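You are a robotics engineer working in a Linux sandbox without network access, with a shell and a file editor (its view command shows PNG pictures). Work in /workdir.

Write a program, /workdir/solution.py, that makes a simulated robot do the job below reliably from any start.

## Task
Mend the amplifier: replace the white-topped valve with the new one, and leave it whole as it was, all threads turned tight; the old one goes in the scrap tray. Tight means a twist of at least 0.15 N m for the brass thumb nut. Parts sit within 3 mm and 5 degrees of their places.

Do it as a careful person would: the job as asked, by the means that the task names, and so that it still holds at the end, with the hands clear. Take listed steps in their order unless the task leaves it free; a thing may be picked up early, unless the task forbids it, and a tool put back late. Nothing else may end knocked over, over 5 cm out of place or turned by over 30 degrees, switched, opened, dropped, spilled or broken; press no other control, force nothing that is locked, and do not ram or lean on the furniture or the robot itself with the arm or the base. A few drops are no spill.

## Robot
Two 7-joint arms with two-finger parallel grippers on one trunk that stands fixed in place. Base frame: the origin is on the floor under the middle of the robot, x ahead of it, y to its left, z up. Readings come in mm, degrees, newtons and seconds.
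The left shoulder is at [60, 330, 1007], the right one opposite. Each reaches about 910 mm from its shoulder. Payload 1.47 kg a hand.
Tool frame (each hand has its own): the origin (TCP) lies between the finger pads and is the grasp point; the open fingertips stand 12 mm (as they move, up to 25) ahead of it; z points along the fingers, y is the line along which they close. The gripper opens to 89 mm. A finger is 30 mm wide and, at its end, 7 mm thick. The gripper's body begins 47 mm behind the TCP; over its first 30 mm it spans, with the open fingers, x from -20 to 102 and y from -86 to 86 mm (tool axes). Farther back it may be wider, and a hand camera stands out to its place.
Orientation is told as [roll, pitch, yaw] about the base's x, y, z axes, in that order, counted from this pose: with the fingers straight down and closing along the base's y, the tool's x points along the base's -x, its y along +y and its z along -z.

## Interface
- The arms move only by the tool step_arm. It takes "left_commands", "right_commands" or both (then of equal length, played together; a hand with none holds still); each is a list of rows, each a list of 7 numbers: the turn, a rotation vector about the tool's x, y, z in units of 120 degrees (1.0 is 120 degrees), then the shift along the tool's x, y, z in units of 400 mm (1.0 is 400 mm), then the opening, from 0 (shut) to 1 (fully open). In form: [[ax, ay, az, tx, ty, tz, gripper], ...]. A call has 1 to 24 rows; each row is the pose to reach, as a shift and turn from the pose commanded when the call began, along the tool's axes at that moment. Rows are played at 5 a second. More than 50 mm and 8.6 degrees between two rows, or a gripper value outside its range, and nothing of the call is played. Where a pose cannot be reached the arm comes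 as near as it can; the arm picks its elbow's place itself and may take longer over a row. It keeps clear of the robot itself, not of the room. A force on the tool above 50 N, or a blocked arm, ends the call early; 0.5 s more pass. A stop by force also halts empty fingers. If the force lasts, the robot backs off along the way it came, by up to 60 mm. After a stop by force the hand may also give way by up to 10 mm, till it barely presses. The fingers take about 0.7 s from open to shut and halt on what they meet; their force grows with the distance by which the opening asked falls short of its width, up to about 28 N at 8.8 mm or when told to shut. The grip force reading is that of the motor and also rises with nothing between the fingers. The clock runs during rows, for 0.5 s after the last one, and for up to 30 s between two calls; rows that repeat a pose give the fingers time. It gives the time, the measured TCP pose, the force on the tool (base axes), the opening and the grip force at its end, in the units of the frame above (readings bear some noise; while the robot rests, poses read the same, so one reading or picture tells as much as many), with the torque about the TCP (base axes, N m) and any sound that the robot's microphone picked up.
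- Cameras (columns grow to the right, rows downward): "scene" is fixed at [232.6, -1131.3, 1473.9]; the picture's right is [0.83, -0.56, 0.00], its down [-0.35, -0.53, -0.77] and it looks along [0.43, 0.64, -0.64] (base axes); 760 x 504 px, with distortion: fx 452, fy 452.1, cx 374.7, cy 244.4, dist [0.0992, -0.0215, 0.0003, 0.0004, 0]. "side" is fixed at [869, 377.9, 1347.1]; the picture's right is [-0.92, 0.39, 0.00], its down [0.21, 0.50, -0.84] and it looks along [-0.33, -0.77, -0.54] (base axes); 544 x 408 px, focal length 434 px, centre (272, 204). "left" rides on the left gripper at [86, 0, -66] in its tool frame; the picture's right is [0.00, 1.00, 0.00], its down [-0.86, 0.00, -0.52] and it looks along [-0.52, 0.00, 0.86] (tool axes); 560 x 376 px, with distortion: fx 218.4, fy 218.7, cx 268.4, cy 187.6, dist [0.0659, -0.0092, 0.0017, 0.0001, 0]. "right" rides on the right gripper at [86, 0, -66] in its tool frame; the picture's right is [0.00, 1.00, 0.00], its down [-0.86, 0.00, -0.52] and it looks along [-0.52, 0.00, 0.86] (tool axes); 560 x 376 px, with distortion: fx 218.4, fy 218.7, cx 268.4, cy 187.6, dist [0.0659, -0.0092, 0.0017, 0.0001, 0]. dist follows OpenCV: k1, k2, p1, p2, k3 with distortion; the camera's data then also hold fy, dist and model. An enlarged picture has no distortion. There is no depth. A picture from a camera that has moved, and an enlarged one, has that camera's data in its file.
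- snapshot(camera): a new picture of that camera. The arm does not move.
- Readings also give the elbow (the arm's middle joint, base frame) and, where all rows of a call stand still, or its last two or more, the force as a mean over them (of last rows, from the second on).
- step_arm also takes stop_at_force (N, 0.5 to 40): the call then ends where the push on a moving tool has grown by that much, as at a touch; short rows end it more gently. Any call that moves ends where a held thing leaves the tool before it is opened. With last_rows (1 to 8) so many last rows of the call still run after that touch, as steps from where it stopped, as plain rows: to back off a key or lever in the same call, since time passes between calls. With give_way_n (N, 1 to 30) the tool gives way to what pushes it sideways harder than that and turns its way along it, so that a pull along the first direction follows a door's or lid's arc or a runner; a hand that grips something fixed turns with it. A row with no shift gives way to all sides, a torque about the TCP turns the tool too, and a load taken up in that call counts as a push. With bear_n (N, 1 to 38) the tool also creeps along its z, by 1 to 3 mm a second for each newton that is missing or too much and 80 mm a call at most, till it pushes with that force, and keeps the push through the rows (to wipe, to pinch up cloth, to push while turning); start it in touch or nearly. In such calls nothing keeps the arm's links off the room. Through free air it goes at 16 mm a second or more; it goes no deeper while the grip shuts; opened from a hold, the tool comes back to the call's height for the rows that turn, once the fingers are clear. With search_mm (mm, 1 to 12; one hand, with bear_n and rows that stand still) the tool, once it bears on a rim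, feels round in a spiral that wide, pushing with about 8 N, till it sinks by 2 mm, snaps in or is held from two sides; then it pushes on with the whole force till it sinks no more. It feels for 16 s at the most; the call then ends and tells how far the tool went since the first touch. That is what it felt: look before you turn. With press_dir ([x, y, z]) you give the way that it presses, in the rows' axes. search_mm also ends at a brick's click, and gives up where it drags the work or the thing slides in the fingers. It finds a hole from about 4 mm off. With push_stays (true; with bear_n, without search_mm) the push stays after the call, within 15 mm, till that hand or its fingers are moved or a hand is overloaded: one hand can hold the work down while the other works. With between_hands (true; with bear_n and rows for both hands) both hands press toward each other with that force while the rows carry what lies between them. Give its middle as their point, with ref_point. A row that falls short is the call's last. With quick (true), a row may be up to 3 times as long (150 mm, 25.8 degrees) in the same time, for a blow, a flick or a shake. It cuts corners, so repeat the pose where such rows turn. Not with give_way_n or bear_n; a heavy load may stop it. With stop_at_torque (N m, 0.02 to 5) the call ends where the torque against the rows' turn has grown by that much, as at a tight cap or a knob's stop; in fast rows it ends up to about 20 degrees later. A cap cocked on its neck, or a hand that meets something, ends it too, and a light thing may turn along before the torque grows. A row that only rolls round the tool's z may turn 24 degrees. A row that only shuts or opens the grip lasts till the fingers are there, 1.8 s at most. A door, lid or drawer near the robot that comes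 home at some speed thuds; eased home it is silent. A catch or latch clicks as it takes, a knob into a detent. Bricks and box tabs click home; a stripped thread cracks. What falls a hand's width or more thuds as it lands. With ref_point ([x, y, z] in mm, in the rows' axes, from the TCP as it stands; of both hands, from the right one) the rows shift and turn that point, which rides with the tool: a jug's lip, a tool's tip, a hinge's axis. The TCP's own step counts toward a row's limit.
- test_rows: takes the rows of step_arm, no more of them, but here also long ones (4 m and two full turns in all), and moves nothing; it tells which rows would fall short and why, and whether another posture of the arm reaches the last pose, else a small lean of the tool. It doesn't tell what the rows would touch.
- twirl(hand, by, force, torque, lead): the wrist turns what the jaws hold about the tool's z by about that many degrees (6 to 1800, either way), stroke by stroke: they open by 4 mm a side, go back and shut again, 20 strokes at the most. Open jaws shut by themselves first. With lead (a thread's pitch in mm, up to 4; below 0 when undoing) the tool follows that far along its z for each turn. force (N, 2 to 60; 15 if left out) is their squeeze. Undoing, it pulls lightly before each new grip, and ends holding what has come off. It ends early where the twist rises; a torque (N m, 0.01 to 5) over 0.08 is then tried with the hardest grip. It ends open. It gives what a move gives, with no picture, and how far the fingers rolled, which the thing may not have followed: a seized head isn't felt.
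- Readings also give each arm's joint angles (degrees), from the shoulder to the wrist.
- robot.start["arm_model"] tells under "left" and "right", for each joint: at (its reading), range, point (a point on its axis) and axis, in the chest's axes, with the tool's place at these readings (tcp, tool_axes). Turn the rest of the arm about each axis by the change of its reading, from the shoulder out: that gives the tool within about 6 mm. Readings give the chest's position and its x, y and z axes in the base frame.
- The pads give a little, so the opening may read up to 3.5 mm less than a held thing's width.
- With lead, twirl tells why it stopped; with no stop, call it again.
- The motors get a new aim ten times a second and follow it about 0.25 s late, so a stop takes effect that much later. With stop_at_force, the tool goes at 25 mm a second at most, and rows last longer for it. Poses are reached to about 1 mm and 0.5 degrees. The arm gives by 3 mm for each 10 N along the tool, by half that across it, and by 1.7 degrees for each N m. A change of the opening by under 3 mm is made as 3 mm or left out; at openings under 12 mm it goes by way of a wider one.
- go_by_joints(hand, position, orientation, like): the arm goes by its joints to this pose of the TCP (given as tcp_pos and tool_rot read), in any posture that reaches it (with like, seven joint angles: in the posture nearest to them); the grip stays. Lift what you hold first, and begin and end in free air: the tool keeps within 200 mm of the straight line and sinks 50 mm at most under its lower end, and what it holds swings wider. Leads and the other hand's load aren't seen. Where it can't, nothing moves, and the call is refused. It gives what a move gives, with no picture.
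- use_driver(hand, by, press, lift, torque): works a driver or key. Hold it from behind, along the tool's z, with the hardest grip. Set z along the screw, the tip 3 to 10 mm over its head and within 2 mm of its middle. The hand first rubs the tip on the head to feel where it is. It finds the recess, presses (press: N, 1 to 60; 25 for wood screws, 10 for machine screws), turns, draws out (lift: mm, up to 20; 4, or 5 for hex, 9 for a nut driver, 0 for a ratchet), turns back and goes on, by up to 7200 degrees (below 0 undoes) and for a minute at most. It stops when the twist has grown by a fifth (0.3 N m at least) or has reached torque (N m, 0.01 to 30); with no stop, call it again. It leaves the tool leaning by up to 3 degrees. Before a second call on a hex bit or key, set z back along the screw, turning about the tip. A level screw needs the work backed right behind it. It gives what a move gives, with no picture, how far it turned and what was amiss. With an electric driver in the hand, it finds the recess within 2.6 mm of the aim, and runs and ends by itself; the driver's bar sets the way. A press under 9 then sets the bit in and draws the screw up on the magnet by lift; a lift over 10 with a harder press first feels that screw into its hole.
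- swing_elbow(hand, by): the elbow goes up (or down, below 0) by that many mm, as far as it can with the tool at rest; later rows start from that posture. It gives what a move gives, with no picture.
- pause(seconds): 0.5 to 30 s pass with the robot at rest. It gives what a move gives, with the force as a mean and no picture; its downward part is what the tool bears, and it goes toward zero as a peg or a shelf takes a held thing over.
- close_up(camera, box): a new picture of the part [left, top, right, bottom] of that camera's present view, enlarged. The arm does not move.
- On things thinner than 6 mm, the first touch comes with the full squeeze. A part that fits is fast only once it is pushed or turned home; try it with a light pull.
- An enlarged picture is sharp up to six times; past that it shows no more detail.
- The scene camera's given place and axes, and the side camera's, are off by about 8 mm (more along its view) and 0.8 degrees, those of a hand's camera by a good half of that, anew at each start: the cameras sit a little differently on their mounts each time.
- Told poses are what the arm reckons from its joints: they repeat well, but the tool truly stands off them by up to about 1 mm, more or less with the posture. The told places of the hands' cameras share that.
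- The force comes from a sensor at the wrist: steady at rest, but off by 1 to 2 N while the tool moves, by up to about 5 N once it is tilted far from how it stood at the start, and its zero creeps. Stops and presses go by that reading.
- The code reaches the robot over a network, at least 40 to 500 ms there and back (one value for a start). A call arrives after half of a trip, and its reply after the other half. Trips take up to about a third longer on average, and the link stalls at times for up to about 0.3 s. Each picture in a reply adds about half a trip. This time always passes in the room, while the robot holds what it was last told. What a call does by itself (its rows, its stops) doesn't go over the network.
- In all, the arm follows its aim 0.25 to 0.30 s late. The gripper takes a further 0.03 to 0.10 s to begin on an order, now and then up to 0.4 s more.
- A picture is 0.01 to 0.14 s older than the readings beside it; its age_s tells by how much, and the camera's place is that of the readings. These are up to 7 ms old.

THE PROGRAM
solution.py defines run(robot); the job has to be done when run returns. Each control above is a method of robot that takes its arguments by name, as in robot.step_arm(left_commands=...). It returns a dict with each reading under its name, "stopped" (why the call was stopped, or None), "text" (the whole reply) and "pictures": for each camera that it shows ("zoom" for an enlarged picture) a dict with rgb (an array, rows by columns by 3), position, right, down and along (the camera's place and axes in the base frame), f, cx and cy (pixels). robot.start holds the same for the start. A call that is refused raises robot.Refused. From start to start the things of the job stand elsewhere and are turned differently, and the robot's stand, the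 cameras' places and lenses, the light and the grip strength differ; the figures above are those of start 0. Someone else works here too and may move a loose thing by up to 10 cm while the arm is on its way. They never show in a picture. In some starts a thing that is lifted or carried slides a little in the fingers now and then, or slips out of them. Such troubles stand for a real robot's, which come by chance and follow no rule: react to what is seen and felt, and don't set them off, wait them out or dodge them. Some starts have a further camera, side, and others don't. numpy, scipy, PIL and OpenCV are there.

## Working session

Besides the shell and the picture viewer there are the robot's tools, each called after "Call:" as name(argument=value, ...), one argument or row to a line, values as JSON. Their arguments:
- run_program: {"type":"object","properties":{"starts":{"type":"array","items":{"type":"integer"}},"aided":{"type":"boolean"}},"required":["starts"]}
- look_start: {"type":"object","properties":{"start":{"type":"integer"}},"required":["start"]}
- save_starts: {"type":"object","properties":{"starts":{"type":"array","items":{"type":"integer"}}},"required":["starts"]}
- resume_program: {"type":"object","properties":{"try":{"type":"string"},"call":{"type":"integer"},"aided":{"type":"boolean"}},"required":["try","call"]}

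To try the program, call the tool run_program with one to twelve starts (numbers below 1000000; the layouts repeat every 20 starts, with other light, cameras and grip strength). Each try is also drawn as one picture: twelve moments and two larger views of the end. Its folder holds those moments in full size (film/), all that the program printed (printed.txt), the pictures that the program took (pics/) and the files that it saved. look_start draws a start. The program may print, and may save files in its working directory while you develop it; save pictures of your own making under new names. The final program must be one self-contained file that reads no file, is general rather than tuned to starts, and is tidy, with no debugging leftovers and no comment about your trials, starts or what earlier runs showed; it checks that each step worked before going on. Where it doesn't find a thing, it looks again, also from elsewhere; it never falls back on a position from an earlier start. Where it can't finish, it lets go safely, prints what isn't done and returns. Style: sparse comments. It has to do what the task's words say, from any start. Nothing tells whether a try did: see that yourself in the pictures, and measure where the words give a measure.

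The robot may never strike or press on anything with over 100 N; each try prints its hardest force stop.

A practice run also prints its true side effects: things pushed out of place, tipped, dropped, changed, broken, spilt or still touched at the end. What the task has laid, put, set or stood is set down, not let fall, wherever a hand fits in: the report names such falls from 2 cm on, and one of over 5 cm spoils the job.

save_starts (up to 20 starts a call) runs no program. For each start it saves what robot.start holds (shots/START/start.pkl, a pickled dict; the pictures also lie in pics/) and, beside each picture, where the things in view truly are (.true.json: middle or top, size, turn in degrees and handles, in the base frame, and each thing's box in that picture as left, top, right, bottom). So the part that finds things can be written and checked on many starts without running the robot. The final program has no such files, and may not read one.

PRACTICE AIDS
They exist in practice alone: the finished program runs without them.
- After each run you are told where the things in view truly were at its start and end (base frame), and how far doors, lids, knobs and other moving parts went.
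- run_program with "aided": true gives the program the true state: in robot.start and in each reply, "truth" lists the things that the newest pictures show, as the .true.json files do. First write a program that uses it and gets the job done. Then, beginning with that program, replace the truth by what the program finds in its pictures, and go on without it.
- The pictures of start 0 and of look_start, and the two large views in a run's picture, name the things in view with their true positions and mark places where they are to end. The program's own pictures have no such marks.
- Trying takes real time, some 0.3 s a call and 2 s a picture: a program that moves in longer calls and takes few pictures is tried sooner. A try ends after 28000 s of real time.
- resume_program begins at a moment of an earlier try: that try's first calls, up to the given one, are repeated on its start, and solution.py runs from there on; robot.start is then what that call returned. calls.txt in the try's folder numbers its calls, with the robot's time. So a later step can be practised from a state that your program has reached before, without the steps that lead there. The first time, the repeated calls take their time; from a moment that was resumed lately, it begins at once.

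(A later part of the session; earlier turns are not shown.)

```bash
cd /workdir; cat > dev/base.py <<'E'
import numpy as np, cv2, pickle
from scipy.spatial.transform import Rotation as Rot
np.set_printoptions(precision=2,suppress=True,linewidth=150)
R0=np.diag([-1.,1.,-1.])
Z=np.array([0,0,1.])
def rmat(rpy): return Rot.from_euler('xyz',rpy,degrees=True).as_matrix()@R0
def rpy(R): return Rot.from_matrix(R@R0).as_euler('xyz',degrees=True)
def rz(a): return Rot.from_euler('z',a,degrees=True).as_matrix()
def spin(axis,a):
    x,y,z=axis; c,s=np.cos(np.radians(a)),np.sin(np.radians(a)); C=1-c
    return np.array([[c+x*x*C,x*y*C-z*s,x*z*C+y*s],[y*x*C+z*s,c+y*y*C,y*z*C-x*s],[z*x*C-y*s,z*y*C+x*s,c+z*z*C]])
def down(yaw): return rz(yaw)@R0
def project(pic,P):
    P=np.atleast_2d(P)-pic['position']
    z=P@pic['along']; x=P@pic['right']/z; y=P@pic['down']/z
    if 'dist' in pic:
        k1,k2,p1,p2,k3=pic['dist']; r=x*x+y*y; k=1+k1*r+k2*r*r+k3*r**3
        x,y=x*k+2*p1*x*y+p2*(r+2*x*x), y*k+p1*(r+2*y*y)+2*p2*x*y
    return np.c_[pic['cx']+pic['f']*x,pic['cy']+pic.get('fy',pic['f'])*y]
class Kin:
    def __init__(s,m,chest):
        s.at=np.array(m['at']); s.pt=np.array(m['point'])+chest; a=np.array(m['axis']); s.ax=a/np.linalg.norm(a,axis=1)[:,None]
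        s.tcp=np.array(m['tcp'])+chest; s.R=Rot.from_matrix(np.array(m['tool_axes']).T).as_matrix(); s.lim=np.array(m['range'])
        s.sign=np.sign(s.ax[0,2])
    def fk(s,q):
        R=np.eye(3);t=np.zeros(3);P=np.empty((7,3));A=np.empty((7,3))
        for i in range(7):
            P[i]=R@s.pt[i]+t;A[i]=R@s.ax[i]
            Q=spin(A[i],q[i]-s.at[i]);R=Q@R;t=Q@(t-P[i])+P[i]
        return R@s.tcp+t,R@s.R,P,A
    def ik(s,p,R,q=None):
        if q is None:
            d=p-s.pt[0]; q=np.array([s.sign*np.degrees(np.arctan2(d[1],d[0])),20,0,80,0,80,0.])
            _,Q,_,A=s.fk(q); q[6]=np.degrees(Rot.from_matrix(R@Q.T).as_rotvec()@A[6])
        q=np.array(q,float)
        for it in range(60):
            t,Q,P,A=s.fk(q)
            e=np.r_[p-t,200*Rot.from_matrix(R@Q.T).as_rotvec()]
            J=np.vstack([np.cross(A,t-P).T,200*A.T])
            Ji=J.T@np.linalg.inv(J@J.T+100*np.eye(6))
            want=np.zeros(7); want[2]=-np.radians(q[2])*(.5 if it<40 else 0)
            dq=np.degrees(Ji@e+want-Ji@(J@want))
            q+=dq*min(1,20/max(np.abs(dq).max(),1e-9)); q[6]=(q[6]+180)%360-180; q[3]=max(q[3],24)
            if np.abs(dq).max()<.02: break
        return q,np.linalg.norm(e)
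class Bot:
    def __init__(s,robot):
        s.r=robot; s.st=dict(robot.start)
        s.cmd={h:s.pose(h) for h in('left','right')}
        s.g={h:min(1,s.st[h+'_opening']/88.8) for h in('left','right')}
        if 'arm_model' in s.st: s.kin={h:Kin(s.st['arm_model'][h],np.array(s.st['chest position'])) for h in s.g}
        s.n=0
    def pose(s,h): return np.array(s.st[h+'_tcp_pos'],float),rmat(s.st[h+'_tool_rot'])
    def call(s,name,**k):
        o=getattr(s.r,name)(**k); s.st.update(o); return o
    def show(s,h,tag=''):
        g=lambda k:s.st[h+'_'+k]
        print(tag,'t',s.st['clock'],g('tcp_pos'),g('tool_rot'),'F',g('contact_force'),'T',g('wrist_torque'),'o',g('opening'),g('grip_force'),'q',g('joint angles'),s.st['stopped'] or '')
        ex=[l for l in s.st['text'].split('\n') if not l.startswith(('left_','right_','chest','clock','truth','right joints','left joints'))]
        if ex: print('     ',' | '.join(ex)[:600])
    def go(s,h,p,R):
        q,e=s.kin[h].ik(np.array(p,float),R); 
        if e>1: print('ik',q,e)
        o=s.call('go_by_joints',hand=h,position=[float(x) for x in p],orientation=[float(x) for x in rpy(R)],like=[float(x) for x in q])
        s.cmd[h]=(np.array(p,float),R); return o
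    def move(s,h,p=None,R=None,g=None,step=40,turn=8,hold=0,**k):
        p0,Ra=s.cmd[h]
        p=p0 if p is None else np.array(p,float); R=Ra if R is None else R
        if g is not None: s.g[h]=g
        rv=Rot.from_matrix(Ra.T@R).as_rotvec()
        n=max(1,int(np.ceil(max(np.linalg.norm(p-p0)/step,np.degrees(np.linalg.norm(rv))/turn))))
        way=[(p0+(p-p0)*i/n,Ra@Rot.from_rotvec(rv*i/n).as_matrix()) for i in range(1,n+1)]+[(p,R)]*hold
        while way:
            part,way=way[:24],way[24:]
            pc,Rc=s.cmd[h]
            rows=[[*(Rot.from_matrix(Rc.T@Q).as_rotvec(degrees=True)/120),*(Rc.T@(q-pc)/400),s.g[h]] for q,Q in part]
            o=s.call('step_arm',**{h+'_commands':[[float(x) for x in r] for r in rows]},**k)
            s.cmd[h]=part[-1]
            if o['stopped'] or 'bear_n' in k:
                s.cmd[h]=s.pose(h); break
        return o
    def sync(s,h): s.cmd[h]=s.pose(h); s.g[h]=min(1,s.st[h+'_opening']/88.8)
    def zoom(s,cam,box):
        return s.r.close_up(camera=cam,box=[int(b) for b in box])['pictures']['zoom']
    def truth(s,name): return [t for t in s.st['truth'] if t['name']==name]
def save(name,pic): cv2.imwrite(name+'.png',pic['rgb'][:,:,::-1])
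E
cat dev/base.py > solution.py; cat >> solution.py <<'E'
def run(robot):
    b=Bot(robot); h='right'
    nuts=sorted([np.array(t['centre']) for t in b.truth('brass thumb nut')],key=lambda c:c[1])
    b.go('left',[300,450,1150],down(-40)); b.show('left','park')
    n=nuts[0]
    b.go(h,n+[0,0,180],down(90)); b.show(h,'above')
    b.move(h,n+[0,0,50],g=.5); b.show(h,'hover')
    b.zoom(h,[170,130,370,330])
    b.move(h,n+[0,0,14],step=10,stop_at_force=5); b.show(h,'down')
    b.zoom(h,[170,170,370,370])
    b.move(h,g=0.25,hold=2); b.show(h,'pinch')
    b.move(h,g=0.0,hold=2); b.show(h,'shut')
    b.zoom(h,[200,210,340,350])
    b.move(h,g=0.4,hold=2); b.show(h,'open')
    for i in range(4):
        b.call('twirl',hand=h,by=-720,force=25,lead=-1.0); b.show(h,'twirl'); b.sync(h)
        b.zoom(h,[200,210,340,350]); print(b.truth('brass thumb nut'))
        if b.st[h+'_grip_force']>5: break
E
```

```text
(no output)
```

Call:
run_program(
  starts=[4],
  aided=true,
)

```text
start 4: the program ran to its end; ended at 46 s after 16 calls; force stops 0; side effects: poweramp bar is still touched; poweramp nut is still touched; picture: runs/003_start4/film.png
truly, at the start (base frame, mm): valve power amplifier middle [661.0, 7.0, 821.0], turned -92.0 degrees; retaining bar middle [621.0, 8.0, 884.0], turned -92.0 degrees; valve middle [622.0, 44.0, 840.0], turned -92.0 degrees; valve middle [576.0, -383.0, 755.0], turned -176.0 degrees; brass thumb nut middle [623.0, 90.0, 897.0], turned -92.0 degrees; brass thumb nut middle [618.0, -74.0, 897.0], turned -92.0 degrees; white-topped valve middle [620.0, -28.0, 840.0], turned -92.0 degrees; poweramp scrap top [625.0, 262.0, 744.0], turned -90.0 degrees; power amplifier presence knob middle [565.0, -107.0, 771.0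], turned to 100.0 degrees (shut 0.0, open 270.0); power amplifier level knob middle [567.0, -62.0, 771.0], turned to 100.0 degrees (shut 0.0, open 270.0)
truly, at the end (base frame, mm): valve power amplifier middle [661.0, 7.0, 821.0], turned -92.0 degrees; retaining bar middle [621.0, 8.0, 884.0], turned -92.0 degrees; valve middle [622.0, 44.0, 840.0], turned -92.0 degrees; valve middle [576.0, -383.0, 755.0], turned -176.0 degrees; brass thumb nut middle [623.0, 90.0, 897.0], turned -92.0 degrees; brass thumb nut middle [618.0, -74.0, 897.0], turned -92.0 degrees; white-topped valve middle [620.0, -28.0, 840.0], turned -92.0 degrees; poweramp scrap top [625.0, 262.0, 744.0], turned -90.0 degrees; power amplifier level knob middle [567.0, -62.0, 771.0], turned to 100.0 degrees (shut 0.0, open 270.0); power amplifier presence knob middle [565.0, -107.0, 771.0], turned to 100.0 degrees (shut 0.0, open 270.0); valve holder middle [661.0, -340.0, 752.0], turned -85.0 degrees; amplifier leaflet middle [938.0, -17.0, 873.0], turned -95.0 degrees; scrap tray middle [625.0, 262.0, 755.0], turned -90.0 degrees
truly, parts that move: power amplifier presence knob turns from 0 (shut) to 270 (open) degrees: 100 at the start, 100 to 100 on the way, 100 at the end; power amplifier level knob turns from 0 (shut) to 270 (open) degrees: 100 at the start, 100 to 100 on the way, 100 at the end
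0 [617.6, -74.0, 947.8] [-0.2, 0.2, 90.1] F [0.0, -0.7, 0.6] T [0.1, 0.0, 0.01] o 44.5 0.0 q [25.5, 29.2, -1.1, 80.5, 0.3, 70.2, 114.4] 
down t 15.2 [617.7, -74.0, 911.3] [-0.1, 0.2, 90.1] F [-0.1, 0.2, 0.0] T [-0.03, -0.02, 0.0] o 44.5 0.1 q [25.6, 30.6, -1.1, 84.3, 0.4, 65.0, 114.3] 
pinch t 16.9 [618.5, -73.6, 911.5] [-0.3, 0.1, 89.6] F [2.1, 0.9, -0.1] T [0.05, -0.07, -0.25] o 39.4 28.4 q [25.7, 30.6, -1.2, 84.4, 0.4, 64.8, 114.8] 
shut t 18.1 [618.5, -73.6, 911.5] [-0.3, 0.1, 89.6] F [2.2, 0.8, 0.0] T [0.04, -0.06, -0.28] o 39.4 27.9 q [25.7, 30.6, -1.3, 84.4, 0.4, 64.8, 114.8] 
open t 19.6 [618.6, -73.8, 911.4] [0.0, -0.2, 89.6] F [2.3, 1.6, -0.2] T [0.05, -0.11, -0.27] o 39.4 11.9 q [25.4, 30.8, -1.1, 84.1, 0.9, 65.0, 114.5] 
twirl t 31.8 [619.0, -74.8, 911.3] [0.2, -0.1, 92.3] F [-0.3, 0.3, 0.0] T [-0.06, -0.05, 0.01] o 59.2 0.1 q [25.2, 30.9, -0.9, 83.9, 0.7, 65.4, 111.8] it turns too hard, or the strokes slip, at about 1.34 N m
      fingers rolled: -4.0 | strokes: 2 | stopped: it turns too hard, or the strokes slip, at about 1.34 N m
[{'name': 'brass thumb nut', 'centre': [623.0, 90.0, 897.0], 'size': [23.0, 24.0, 13.0], 'yaw': -92.0, 'tilt': 0, 'foot_top_z': [890.0, 903.0]}, {'name': 'brass thumb nut', 'centre': [618.0, -74.0, 897.0], 'size': [23.0, 24.0, 13.0], 'yaw': -92.0, 'tilt': 0, 'foot_top_z': [890.0, 903.0]}]
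twirl t 44.4 [619.0, -74.7, 911.4] [0.3, -0.4, 92.3] F [0.0, 0.0, 0.1] T [-0.01, -0.01, 0.01] o 59.2 0.1 q [25.2, 30.9, -1.0, 83.8, 1.1, 65.4, 111.5] it turns too hard, or the strokes slip, at about 1.41 N m
      fingers rolled: -5.0 | strokes: 2 | stopped: it turns too hard, or the strokes slip, at about 1.41 N m
[{'name': 'brass thumb nut', 'centre': [623.0, 90.0, 897.0], 'size': [23.0, 24.0, 13.0], 'yaw': -92.0, 'tilt': 0, 'foot_top_z': [890.0, 903.0]}, {'name': 'brass thumb nut', 'centre': [618.0, -74.0, 897.0], 'size': [23.0, 24.0, 13.0], 'yaw': -92.0, 'tilt': 0, 'foot_top_z': [890.0, 903.0]}]
twirl t 46.0 [618.5, -74.8, 915.3] [0.1, -0.4, 91.4] F [-2.1, 0.0, 2.2] T [-0.1, -0.11, -0.01] o 24.1 27.7 q [25.3, 30.5, -1.3, 83.9, 1.1, 65.6, 112.4] the grip shut on nothing
      fingers rolled: 0.0 | strokes: 0 | stopped: the grip shut on nothing
[{'name': 'brass thumb nut', 'centre': [623.0, 90.0, 897.0], 'size': [23.0, 24.0, 13.0], 'yaw': -92.0, 'tilt': 0, 'foot_top_z': [890.0, 903.0]}, {'name': 'brass thumb nut', 'centre': [618.0, -74.0, 897.0], 'size': [23.0, 24.0, 13.0], 'yaw': -92.0, 'tilt': 0, 'foot_top_z': [890.0, 903.0]}]
```

```bash
cd /workdir; cat > dev/sheet.py <<'E'
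import sys,glob,cv2,numpy as np,os
# usage: sheet.py run cols width [patterns...]
run,cols,w=sys.argv[1],int(sys.argv[2]),int(sys.argv[3])
d=sorted(glob.glob(f'/workdir/runs/{run}*'))[0]
fs=[]
for p in sys.argv[4:] or ['pics/*zoom.png']: fs+=sorted(glob.glob(f'{d}/{p}'))
h=int(w*376/560); ims=[]
for f in fs:
    im=cv2.imread(f); s=min(w/im.shape[1],h/im.shape[0]); im=cv2.resize(im,None,fx=s,fy=s,interpolation=cv2.INTER_AREA)
    c=np.zeros((h,w,3),np.uint8); c[:im.shape[0],:im.shape[1]]=im[:h,:w]
    cv2.putText(c,os.path.basename(f)[:-4],(3,14),0,.5,(0,255,255),1); ims.append(c)
while len(ims)%cols: ims.append(np.zeros_like(ims[0]))
cv2.imwrite('/workdir/dev/a.png',np.vstack([np.hstack(ims[i:i+cols]) for i in range(0,len(ims),cols)]))
print(len(fs))
E
python3 dev/sheet.py 003 3 500; head -8 runs/003_start4/printed.txt; cat runs/003_start4/calls.txt | head -5
```

```text
6
park t 5.7 [299.6, 450.3, 1150.3] [-0.1, -0.1, -40.1] F [0.0, -0.1, -0.1] T [0.01, -0.01, 0.0] o 88.7 0.0 q [-27.9, -37.3, 0.7, 119.1, 0.6, 98.2, 112.5] 
above t 11.5 [618.2, -74.3, 1076.7] [0.0, 0.2, 90.1] F [0.1, -0.6, 0.0] T [0.07, 0.01, 0.01] o 88.7 0.1 q [25.2, 32.2, -0.8, 54.6, 0.2, 93.3, 114.4] 
hover t 13.0 [617.6, -74.0, 947.8] [-0.2, 0.2, 90.1] F [0.0, -0.7, 0.6] T [0.1, 0.0, 0.01] o 44.5 0.0 q [25.5, 29.2, -1.1, 80.5, 0.3, 70.2, 114.4] 
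down t 15.2 [617.7, -74.0, 911.3] [-0.1, 0.2, 90.1] F [-0.1, 0.2, 0.0] T [-0.03, -0.02, 0.0] o 44.5 0.1 q [25.6, 30.6, -1.1, 84.3, 0.4, 65.0, 114.3] 
pinch t 16.9 [618.5, -73.6, 911.5] [-0.3, 0.1, 89.6] F [2.1, 0.9, -0.1] T [0.05, -0.07, -0.25] o 39.4 28.4 q [25.7, 30.6, -1.2, 84.4, 0.4, 64.8, 114.8] 
shut t 18.1 [618.5, -73.6, 911.5] [-0.3, 0.1, 89.6] F [2.2, 0.8, 0.0] T [0.04, -0.06, -0.28] o 39.4 27.9 q [25.7, 30.6, -1.3, 84.4, 0.4, 64.8, 114.8] 
open t 19.6 [618.6, -73.8, 911.4] [0.0, -0.2, 89.6] F [2.3, 1.6, -0.2] T [0.05, -0.11, -0.27] o 39.4 11.9 q [25.4, 30.8, -1.1, 84.1, 0.9, 65.0, 114.5] 
twirl t 31.8 [619.0, -74.8, 911.3] [0.2, -0.1, 92.3] F [-0.3, 0.3, 0.0] T [-0.06, -0.05, 0.01] o 59.2 0.1 q [25.2, 30.9, -0.9, 83.9, 0.7, 65.4, 111.8] it turns too hard, or the strokes slip, at about 1.34 N m
1 5.7 s go_by_joints
2 11.5 s go_by_joints
3 13.0 s step_arm
4 13.1 s close_up
5 15.2 s step_arm
```

View /workdir/dev/a.png

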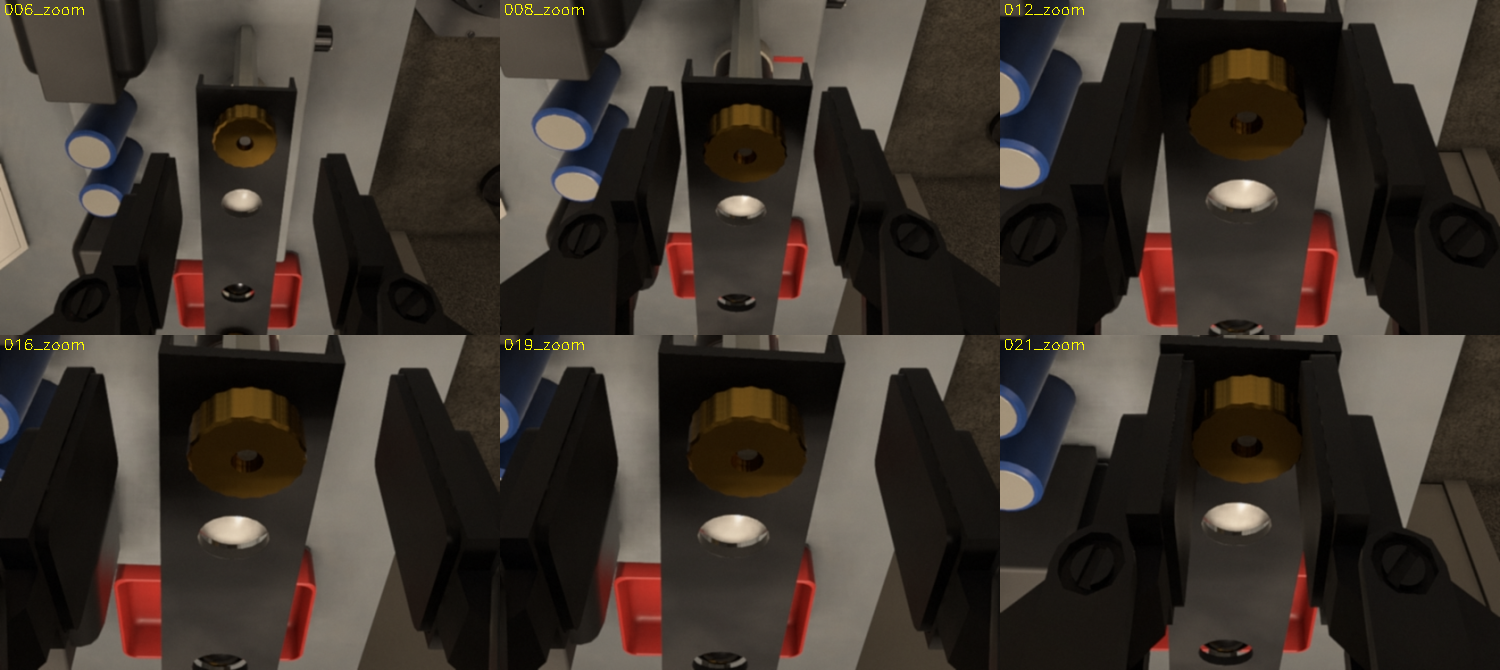

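```bash
cd /workdir; cat dev/base.py > solution.py; cat >> solution.py <<'E'
def run(robot):
    b=Bot(robot); h='right'
    nuts=sorted([np.array(t['centre']) for t in b.truth('brass thumb nut')],key=lambda c:c[1])
    b.go('left',[300,450,1150],down(-40))
    b.go(h,[560,-230,1000],down(90))
    for w in (89,70,50,40,32,24,14,0):
        b.move(h,[560,-230,772],g=w/89,hold=3)
        b.move(h,[560,-230,745],step=1.5,stop_at_force=2); p=b.pose(h)[0]; F=b.st[h+'_contact_force'][2]
        print(w,b.st[h+'_opening'],p[2]-740,F,b.st['stopped'])
    b.move(h,[560,-230,1000],g=.4)
    n=nuts[0]
    b.move(h,n+[0,0,100]); 
    b.move(h,n+[0,0,40]); b.show(h,'hover')
    b.move(h,[n[0],n[1],916.5],step=10,stop_at_force=5); b.show(h,'down')
    b.move(h,g=0.0,hold=2); b.show(h,'shut')
    b.move(h,g=0.4,hold=2); b.show(h,'open')
    for i in range(6):
        b.call('twirl',hand=h,by=-360,force=25,lead=-1.0); b.show(h,'twirl'); b.sync(h)
        b.zoom(h,[200,210,340,350]); print([t['centre']+[t['yaw']] for t in b.truth('brass thumb nut')])
        if b.st[h+'_grip_force']>5: break
E
```

```text
(no output)
```

Call:
run_program(
  starts=[4],
  aided=true,
)

```text
start 4: the program ran to its end; ended at 265 s after 36 calls; force stops 0; side effects: none; picture: runs/004_start4/film.png
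truly, at the start (base frame, mm): valve power amplifier middle [661.0, 7.0, 821.0], turned -92.0 degrees; retaining bar middle [621.0, 8.0, 884.0], turned -92.0 degrees; valve middle [622.0, 44.0, 840.0], turned -92.0 degrees; valve middle [576.0, -383.0, 755.0], turned -176.0 degrees; brass thumb nut middle [623.0, 90.0, 897.0], turned -92.0 degrees; brass thumb nut middle [618.0, -74.0, 897.0], turned -92.0 degrees; white-topped valve middle [620.0, -28.0, 840.0], turned -92.0 degrees; poweramp scrap top [625.0, 262.0, 744.0], turned -90.0 degrees; power amplifier presence knob middle [565.0, -107.0, 771.0], turned to 100.0 degrees (shut 0.0, open 270.0); power amplifier level knob middle [567.0, -62.0, 771.0], turned to 100.0 degrees (shut 0.0, open 270.0)
truly, at the end (base frame, mm): valve power amplifier middle [661.0, 7.0, 821.0], turned -92.0 degrees; retaining bar middle [621.0, 8.0, 884.0], turned -92.0 degrees; valve middle [622.0, 44.0, 840.0], turned -92.0 degrees; valve middle [576.0, -383.0, 755.0], turned -176.0 degrees; brass thumb nut middle [623.0, 90.0, 897.0], turned -92.0 degrees; brass thumb nut middle [618.0, -74.0, 903.0], turned -100.0 degrees; white-topped valve middle [620.0, -28.0, 840.0], turned -92.0 degrees; poweramp scrap top [625.0, 262.0, 744.0], turned -90.0 degrees; power amplifier level knob middle [567.0, -62.0, 771.0], turned to 100.0 degrees (shut 0.0, open 270.0); power amplifier presence knob middle [565.0, -107.0, 771.0], turned to 100.0 degrees (shut 0.0, open 270.0); valve holder middle [661.0, -340.0, 752.0], turned -85.0 degrees; amplifier leaflet middle [938.0, -17.0, 873.0], turned -95.0 degrees; scrap tray middle [625.0, 262.0, 755.0], turned -90.0 degrees
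truly, parts that move: power amplifier presence knob turns from 0 (shut) to 270 (open) degrees: 100 at the start, 100 to 100 on the way, 100 at the end; power amplifier level knob turns from 0 (shut) to 270 (open) degrees: 100 at the start, 100 to 100 on the way, 100 at the end
0000023 -0.1 stopped in row 7 (right hand): the force on the tool changed by as much as was asked; the commanded pose now lies on the row's line, as far along as the tool got
0 0.0 24.0 0.4 stopped in row 7 (right hand): the force on the tool changed by as much as was asked; the commanded pose now lies on the row's line, as far along as the tool got
hover t 47.9 [617.4, -74.8, 937.5] [0.1, 0.1, 90.1] F [-0.2, -0.1, -0.1] T [0.01, -0.02, 0.01] o 36.0 0.0 q [23.3, 29.5, 1.7, 81.7, -1.0, 68.9, 115.1] 
down t 49.3 [617.7, -74.6, 916.4] [0.1, 0.1, 90.1] F [-0.8, -0.3, 0.1] T [0.03, -0.13, 0.01] o 36.0 0.0 q [23.4, 30.5, 1.6, 83.7, -1.0, 66.0, 115.1] 
shut t 50.8 [618.4, -74.7, 916.9] [-0.1, 0.1, 90.1] F [2.1, 0.3, -0.1] T [0.04, -0.12, 0.0] o 24.1 27.4 q [23.4, 30.4, 1.6, 83.7, -1.0, 65.8, 115.1] 
open t 52.2 [617.9, -74.6, 917.0] [-0.1, 0.1, 90.1] F [-0.4, -0.2, -0.2] T [0.02, -0.07, 0.01] o 36.0 0.0 q [23.4, 30.3, 1.6, 83.9, -1.0, 65.8, 115.1] 
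twirl t 76.7 [618.8, -74.8, 917.7] [-0.2, 0.0, -90.0] F [0.0, 0.1, -0.1] T [-0.02, -0.01, 0.01] o 36.7 0.0 q [4.4, 33.3, 27.1, 82.9, -15.5, 67.8, -56.4] 
      fingers rolled: -360.0 | strokes: 3
[[623.0, 90.0, 897.0, -92.0], [618.0, -74.0, 898.0, -92.0]]
twirl t 114.1 [618.7, -74.6, 918.5] [-0.8, -0.1, -90.1] F [-0.4, 0.3, 0.1] T [-0.06, -0.06, 0.01] o 35.7 0.0 q [7.4, 33.1, 23.1, 81.9, -13.0, 68.5, -57.8] 
      fingers rolled: -360.0 | strokes: 4
[[623.0, 90.0, 897.0, -92.0], [618.0, -74.0, 899.0, -92.0]]
twirl t 151.8 [619.0, -74.6, 919.6] [-1.2, 0.1, -89.7] F [-0.1, -0.1, -0.2] T [0.01, -0.03, 0.01] o 35.7 0.1 q [8.8, 33.0, 21.1, 81.4, -11.4, 68.8, -59.1] 
      fingers rolled: -360.0 | strokes: 4
[[623.0, 90.0, 897.0, -92.0], [618.0, -74.0, 900.0, -92.0]]
twirl t 189.2 [619.1, -74.5, 920.6] [-1.6, 0.1, -89.5] F [-0.1, 0.1, -0.1] T [-0.03, -0.03, 0.0] o 35.7 0.1 q [9.7, 33.1, 19.9, 80.6, -10.6, 69.5, -59.9] 
      fingers rolled: -360.0 | strokes: 4
[[623.0, 90.0, 897.0, -92.0], [618.0, -74.0, 901.0, -93.0]]
twirl t 226.9 [619.4, -75.0, 921.8] [-2.1, -0.1, -89.3] F [0.0, -0.3, 0.1] T [0.04, -0.01, 0.0] o 35.7 0.0 q [10.4, 33.5, 19.2, 79.6, -10.2, 70.6, -60.4] 
      fingers rolled: -360.0 | strokes: 4
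[[623.0, 90.0, 897.0, -92.0], [618.0, -74.0, 902.0, -95.0]]
twirl t 264.5 [619.2, -74.4, 922.6] [-2.3, -0.2, -89.3] F [0.2, 0.2, -0.4] T [-0.04, 0.01, 0.0] o 36.4 0.1 q [10.7, 33.7, 18.8, 79.0, -10.0, 71.2, -60.5] 
      fingers rolled: -360.0 | strokes: 4
[[623.0, 90.0, 897.0, -92.0], [618.0, -74.0, 903.0, -100.0]]
```

```bash
cd /workdir; head -8 runs/004_start4/printed.txt | cut -c1-50; cat dev/base.py > solution.py; cat >> solution.py <<'E'
def run(robot):
    b=Bot(robot); h='right'; print(robot.start.keys())
    z=922.5
    for i in range(7):
        b.move(h,[618.4,-74.4,z],down(-90),g=.4)
        b.call('twirl',hand=h,by=-540,force=20,lead=-1.0); b.show(h,'twirl'); b.sync(h); z=b.pose(h)[0][2]
        b.zoom(h,[200,210,340,350]); print([t['centre']+[t['yaw'],t['tilt']] for t in b.truth('brass thumb nut')])
        if b.st[h+'_grip_force']>5: break
    b.move(h,b.pose(h)[0]+[0,0,25],g=0,step=5,stop_at_force=5); b.show(h,'lift')
    b.zoom(h,[200,170,340,310]); print([t['centre']+[t['yaw'],t['tilt']] for t in b.truth('brass thumb nut')])
E
```

```text
89 88.7 12.299999999999955 0.6 stopped in row 16 (
70 70.0 18.799999999999955 0.2 stopped in row 11 (
50 50.0 22.5 0.2 stopped in row 8 (right hand): th
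40 40.1 24.0 0.2 stopped in row 7 (right hand): th
32 32.0 24.5 0.5 stopped in row 7 (right hand): th
24 24.1 24.899999999999977 0.6 stopped in row 7 (r
14 13.9 25.100000000000023 -0.1 stopped in row 7 (
0 0.0 24.0 0.4 stopped in row 7 (right hand): the 
```

Call:
resume_program(
  try="004_start4",
  call=36,
  aided=true,
)

```text
start 4: the program ran to its end; ended at 276 s after 5 calls; force stops 0; side effects: poweramp nut is still touched; picture: runs/005_start4/film.png
truly, at the start (base frame, mm): valve power amplifier middle [661.0, 7.0, 821.0], turned -92.0 degrees; retaining bar middle [621.0, 8.0, 884.0], turned -92.0 degrees; valve middle [622.0, 44.0, 840.0], turned -92.0 degrees; valve middle [576.0, -383.0, 755.0], turned -176.0 degrees; brass thumb nut middle [623.0, 90.0, 897.0], turned -92.0 degrees; brass thumb nut middle [618.0, -74.0, 897.0], turned -92.0 degrees; white-topped valve middle [620.0, -28.0, 840.0], turned -92.0 degrees; poweramp scrap top [625.0, 262.0, 744.0], turned -90.0 degrees; power amplifier presence knob middle [565.0, -107.0, 771.0], turned to 100.0 degrees (shut 0.0, open 270.0); power amplifier level knob middle [567.0, -62.0, 771.0], turned to 100.0 degrees (shut 0.0, open 270.0)
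truly, at the end (base frame, mm): valve power amplifier middle [661.0, 7.0, 821.0], turned -92.0 degrees; retaining bar middle [621.0, 8.0, 884.0], turned -92.0 degrees; valve middle [622.0, 44.0, 840.0], turned -92.0 degrees; valve middle [576.0, -383.0, 755.0], turned -176.0 degrees; brass thumb nut middle [623.0, 90.0, 897.0], turned -92.0 degrees; brass thumb nut middle [619.0, -74.0, 933.0], turned 9.0 degrees; white-topped valve middle [620.0, -28.0, 840.0], turned -92.0 degrees; poweramp scrap top [625.0, 262.0, 744.0], turned -90.0 degrees; power amplifier level knob middle [567.0, -62.0, 771.0], turned to 100.0 degrees (shut 0.0, open 270.0); power amplifier presence knob middle [565.0, -107.0, 771.0], turned to 100.0 degrees (shut 0.0, open 270.0); valve holder middle [661.0, -340.0, 752.0], turned -85.0 degrees; amplifier leaflet middle [938.0, -17.0, 873.0], turned -95.0 degrees; scrap tray middle [625.0, 262.0, 755.0], turned -90.0 degrees
truly, parts that move: power amplifier presence knob turns from 0 (shut) to 270 (open) degrees: 100 at the start, 100 to 100 on the way, 100 at the end; power amplifier level knob turns from 0 (shut) to 270 (open) degrees: 100 at the start, 100 to 100 on the way, 100 at the end
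dict_keys(['stopped', 'text', 'clock', 'left_tcp_pos', 'left_tool_rot', 'left_contact_force', 'left_wrist_torque', 'left_opening', 'left_grip_force', 'left_joint angles', 'left_elbow', 'right_tcp_pos', 'right_tool_rot', 'right_contact_force', 'right_wrist_torque', 'right_opening', 'right_grip_force', 'right_joint angles', 'right_elbow', 'chest position', 'chest axes', '2.79 times; it has an f, cx and cy of its own', 'truth', 'pictures', 'arm_model'])
twirl t 273.8 [618.6, -75.3, 927.3] [-0.1, 0.1, 19.9] F [-0.3, -0.5, -0.6] T [0.06, -0.05, 0.0] o 23.5 27.9 q [-2.6, 35.3, 37.5, 81.8, -22.0, 70.4, -162.6] it has come off its thread and is still held
      fingers rolled: -110.0 | strokes: 2 | stopped: it has come off its thread and is still held
[[623.0, 90.0, 897.0, -92.0, 0], [619.0, -74.0, 907.0, 9.0, 0]]
lift t 275.6 [618.0, -74.7, 952.7] [-0.1, 0.1, 19.9] F [0.4, -0.3, -0.7] T [0.02, 0.05, -0.01] o 23.5 27.5 q [-2.3, 34.3, 38.0, 79.0, -21.2, 73.9, -163.2] 
[[623.0, 90.0, 897.0, -92.0, 0], [619.0, -74.0, 933.0, 9.0, 0]]
```

```bash
cd /workdir; stat -c '%y %n' runs/*/film.png runs/*/solution.py solution.py; cat runs/005_start4/calls.txt | tail -7; python3 dev/sheet.py 005 2 700
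```

```text
1970-01-01 00:00:00.000000000 +0000 runs/002_start10/film.png
1970-01-01 00:00:00.000000000 +0000 runs/003_start4/film.png
1970-01-01 00:00:00.000000000 +0000 runs/004_start4/film.png
1970-01-01 00:00:00.000000000 +0000 runs/005_start4/film.png
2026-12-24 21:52:20.943300180 +0000 runs/002_start10/solution.py
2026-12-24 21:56:12.672263249 +0000 runs/003_start4/solution.py
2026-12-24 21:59:29.529843766 +0000 runs/004_start4/solution.py
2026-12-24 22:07:05.013970544 +0000 runs/005_start4/solution.py
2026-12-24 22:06:31.435262382 +0000 solution.py
35 264.5 s twirl
36 264.6 s close_up
37 265.7 s step_arm
38 273.8 s twirl
39 273.9 s close_up
40 275.6 s step_arm
41 275.8 s close_up
3
```

View /workdir/dev/a.png

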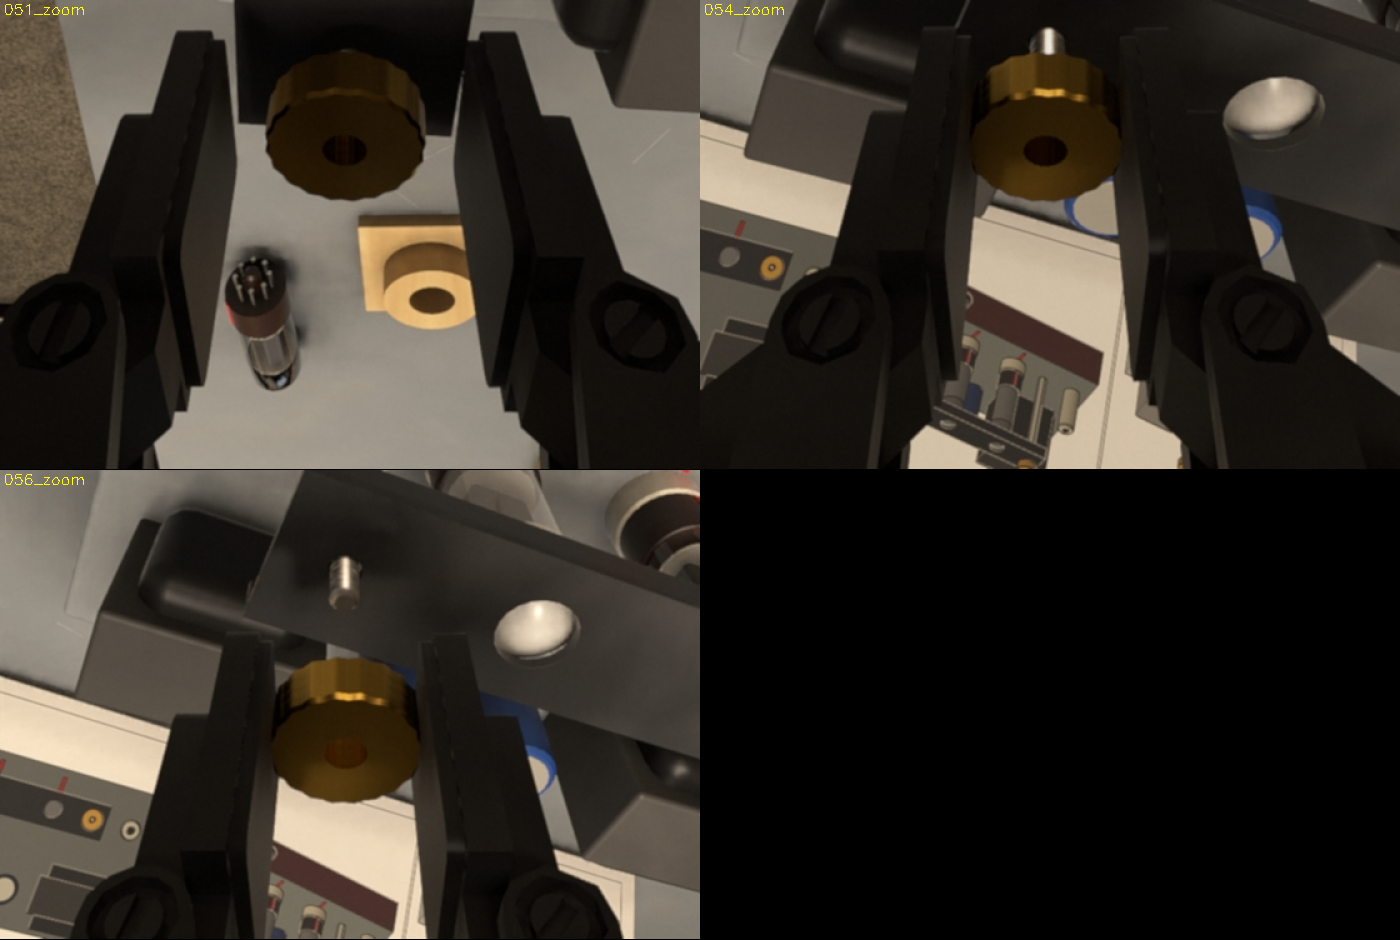

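```bash
cd /workdir
cat > dev/layout.py <<'E'
import pickle,json,glob,numpy as np,cv2,sys
sys.path.insert(0,'dev'); from base import *
def ortho(pic,z,x0=100,y0=-1000,W=1900,H=1000,res=2):
    xs,ys=np.meshgrid(np.arange(H//res)*res+x0,np.arange(W//res)*res+y0,indexing='ij')
    uv=project(pic,np.c_[xs.ravel(),ys.ravel(),np.full(xs.size,z)]).reshape(*xs.shape,2).astype(np.float32)
    return cv2.remap(pic['rgb'],uv[...,0],uv[...,1],cv2.INTER_LINEAR),xs,ys
out={}
for s in range(20):
    d=pickle.load(open(f'shots/{s}/start.pkl','rb'))
    T={}
    for f in glob.glob(f'shots/{s}/pics/*.true.json'):
        for t in json.load(open(f))['things']: T[(t['name'],tuple(t.get('centre',t.get('top'))))]=t
    g=lambda n:[np.array(k[1]) for k in T if k[0]==n]
    nv=[v for v in g('valve') if v[2]<800][0]
    hold=g('valve holder'); tray=g('scrap tray')
    for cam in ('scene','right','left'):
        im,xs,ys=ortho(d['pictures'][cam],755); f=im.astype(float)+1
        if not hold:
            m=((f[...,0]/f[...,2]>1.5)&(f[...,1]/f[...,0]>.65)&(f[...,0]>70)).astype(np.uint8)
            n,l,st,c=cv2.connectedComponentsWithStats(m)
            for i in range(1,n):
                p=np.array([100+2*c[i,1],-1000+2*c[i,0],752])
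                if 700<st[i,4]<2200 and np.linalg.norm(p-nv)<250: hold=[p.round()]
        if not tray:
            m=((f[...,0]/f[...,1]>2)&(f[...,0]>50)).astype(np.uint8)
            n,l,st,c=cv2.connectedComponentsWithStats(m)
            for i in range(1,n):
                if 2500<st[i,4]<8000: tray=[np.array([100+2*c[i,1],-1000+2*c[i,0],755]).round()]
    r=lambda p:'%3d/%3d'%(np.hypot(p[0]-60,p[1]-330),np.hypot(p[0]-60,p[1]+330))
    nuts=sorted(g('brass thumb nut'),key=lambda p:p[1])
    yaw=[t['yaw'] for k,t in T.items() if k[0]=='valve' and k[1][2]<800][0]
    print(s,'nutR',r(nuts[0]),'nutL',r(nuts[1]),'sock',r(g('white-topped valve')[0]),'new',r(nv),'holder',hold and (r(hold[0]),hold[0][:2]),'tray',tray and (r(tray[0]),tray[0][:2]))
    out[s]=dict(nuts=nuts,new=nv,new_yaw=yaw,holder=hold[0] if hold else None,tray=tray[0] if tray else None,sock=g('white-topped valve')[0])
pickle.dump(out,open('dev/layouts.pkl','wb'))
E
python3 dev/layout.py
```

```text
0 nutR 981/606 nutL 874/619 sock 949/605 new 1244/675 holder ('1279/747', array([ 627., -817.])) tray ('717/608', array([ 627., -109.]))
1 nutR 868/307 nutL 822/389 sock 852/324 new 1052/405 holder ('994/368', array([ 250., -646.])) tray ('782/631', array([ 669., -162.]))
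2 nutR 919/605 nutL 787/597 sock 880/599 new 1122/667 holder ('1082/624', array([ 626., -593.])) tray ('629/693', array([631.,  64.]))
3 nutR 872/577 nutL 764/608 sock 840/581 new 1105/621 holder ('959/557', array([ 602., -462.])) tray ('584/840', array([642., 277.]))
4 nutR 688/613 nutL 612/702 sock 664/636 new 880/518 holder ('890/596', array([ 656., -332.])) tray ('558/837', array([617., 295.]))
5 nutR 820/541 nutL 758/629 sock 800/563 new 1086/716 holder ('1005/605', array([ 644., -489.])) tray ('603/736', array([631., 135.]))
6 nutR 656/672 nutL 636/797 sock 646/706 new 740/508 holder ('865/592', array([ 652., -301.])) tray ('571/921', array([628., 395.]))
7 nutR 627/723 nutL 547/799 sock 602/741 new 613/593 holder ('712/617', array([631., -96.])) tray ('600/1031', array([625., 533.]))
8 nutR 764/561 nutL 711/663 sock 746/586 new 919/486 holder ('896/558', array([ 617., -373.])) tray ('607/890', array([667., 322.]))
9 nutR 931/474 nutL 846/518 sock 906/482 new 1064/515 holder ('954/388', array([ 362., -575.])) tray ('939/861', array([ 892., -106.]))
10 nutR 1036/670 nutL 889/612 sock 993/650 new 1165/681 holder ('1176/714', array([ 693., -662.])) tray ('644/706', array([647.,  64.]))
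11 nutR 731/714 nutL 579/688 sock 687/703 new 723/483 holder ('813/590', array([ 643., -238.])) tray ('594/960', array([646., 431.]))
12 nutR 684/769 nutL 581/812 sock 652/778 new 679/530 holder ('786/646', array([ 682., -152.])) tray ('616/1013', array([655., 490.]))
13 nutR 843/605 nutL 737/644 sock 812/612 new 1079/743 holder ('984/656', array([ 712., -408.])) tray ('643/873', array([700., 264.]))
14 nutR 641/859 nutL 518/864 sock 605/857 new 696/727 holder ('756/837', array([780.,  97.])) tray ('329/923', array([292., 564.]))
15 nutR 885/643 nutL 728/587 sock 839/623 new 938/588 holder ('1025/600', array([ 629., -523.])) tray ('602/811', array([653., 224.]))
16 nutR 560/702 nutL 574/846 sock 559/742 new 699/495 holder ('790/571', array([ 622., -226.])) tray ('613/998', array([658., 469.]))
17 nutR 733/697 nutL 588/685 sock 691/689 new 834/473 holder ('807/558', array([ 614., -258.])) tray ('604/936', array([662., 387.]))
18 nutR 785/604 nutL 655/622 sock 748/605 new 1060/701 holder ('978/577', array([ 620., -473.])) tray ('533/753', array([581., 214.]))
19 nutR 790/621 nutL 672/653 sock 755/626 new 970/669 holder ('905/564', array([ 622., -380.])) tray ('593/873', array([653., 311.]))
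```

```bash
cd /workdir; cat >> dev/base.py <<'E'
def play(b,h,way,**k):
    pc,Rc=b.cmd[h]; rows=[]; rv=np.zeros(3); Q0=Rc
    for q,Q,g in way:
        d=Rot.from_matrix(Rc.T@Q).as_rotvec(degrees=True); n=np.linalg.norm(d)
        if n>1e-6:
            alt=d-360*d/n
            if np.linalg.norm(alt-rv)<np.linalg.norm(d-rv): d=alt
        rv=d; rows.append([float(x) for x in (*(d/120),*(Rc.T@(q-pc)/400),g)])
    o=b.call('step_arm',**{h+'_commands':rows},**k)
    b.cmd[h]=way[-1][:2]; b.g[h]=way[-1][2]
    if o['stopped'] or 'bear_n' in k: b.cmd[h]=b.pose(h)
    return o
def outward(b,h,p):
    d=np.array(p)-b.kin[h].pt[0]; return np.degrees(np.arctan2(d[1],d[0]))
def tr(b,name): return [t['centre']+[t['yaw'],t['tilt']] for t in b.truth(name)]
E
cat dev/base.py > solution.py; cat >> solution.py <<'E'
def undo(b,h,n,first):
    y0=outward(b,h,n)+180-132; p=np.array([n[0],n[1],916.5])
    b.go(h,p+[0,0,70],down(y0)); b.move(h,p+[0,0,20],g=.38); b.move(h,p,step=10,stop_at_force=5)
    for i in range(14):
        play(b,h,[(p,down(y0),0)]*2); b.show(h,'shut')
        if i==0 and first:
            for a in (2,4,6,9,14,24): play(b,h,[(p,down(y0+a),0)]); b.show(h,'brk')
            way=[]
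        else: way=[(p,down(y0+24),0)]
        way+=[(p,down(y0+23.9*k),0) for k in range(2,12)] ; R=way[-1][1]
        way[0]=(p,down(y0+24 if len(way)==11 else y0+47.8),0)
        if len(way)==11: way[0]=(p,down(y0+23.9),0)
        way+=[(p+[0,0,2.7],R,0)]*3
        play(b,h,way); b.show(h,'turn')
        if i>2 and b.st[h+'_contact_force'][2]>-2: break
        p=p+[0,0,.73]
        play(b,h,[(p,R,0),(p,R,.38)]+[(p,down(y0+23.9*k),.38) for k in range(10,-1,-1)])
    b.move(h,p+[0,0,25],step=5,stop_at_force=5); b.show(h,'lift'); b.zoom(h,[200,170,340,310]); print(tr(b,'brass thumb nut'))
def put(b,h,xy,z,R,g):
    p=b.cmd[h][0]; b.move(h,[p[0],p[1],960]); b.go(h,[xy[0],xy[1],960],R); b.move(h,[xy[0],xy[1],z+8]); b.show(h,'over')
    b.move(h,[xy[0],xy[1],z-6],step=2,stop_at_force=3); b.show(h,'touch')
    b.move(h,g=g); b.move(h,[xy[0],xy[1],z+50]); b.zoom(h,[170,130,370,330]); b.move(h,[xy[0],xy[1],960])
def run(robot):
    b=Bot(robot); h='right'
    nuts=sorted([np.array(t['centre']) for t in b.truth('brass thumb nut')],key=lambda c:c[1])
    old=np.array(b.truth('white-topped valve')[0]['centre']); c=(nuts[0]+nuts[1])/2
    u=(nuts[1]-nuts[0])/164; ay=np.degrees(np.arctan2(u[1],u[0]))-90
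    b.go('left',[300,450,1150],down(-40))
    for i,n in enumerate(nuts):
        undo(b,h,n,True); xy=c+u*190+[-50+55*i,0,0]
        put(b,h,xy,766.5,down(180),.38); print(tr(b,'brass thumb nut'))
    b.go(h,[c[0],c[1],970],down(ay+90)); b.move(h,[c[0],c[1],940],g=.65); b.move(h,[c[0],c[1],903],step=10,stop_at_force=5); b.move(h,g=0,hold=1); b.show(h,'bar')
    b.move(h,[c[0],c[1],930],step=4,stop_at_force=8); b.show(h,'bar up'); robot.snapshot(camera=h); print(tr(b,'retaining bar'))
    put(b,h,c+u*260+[-20,0,0],765,down(ay+180),.65); print(tr(b,'retaining bar'))
    b.go(h,[old[0],old[1],960],down(ay+50)); b.zoom(h,[130,60,410,300]); b.move(h,[old[0],old[1],925],g=.48);b.zoom(h,[170,100,370,300])
    b.move(h,[old[0],old[1],872],step=10,stop_at_force=5); b.move(h,g=0,hold=1); b.show(h,'valve'); b.zoom(h,[170,100,370,300])
    for z in (873,874,875,876,878,880,882,885,890,895):
        b.move(h,[old[0],old[1],z]); b.show(h,'pull')
    b.zoom(h,[200,110,340,250]); print(tr(b,'white-topped valve'))
    b.move(h,[old[0],old[1],930]); b.zoom(h,[170,80,370,280])
E
```

```text
(no output)
```

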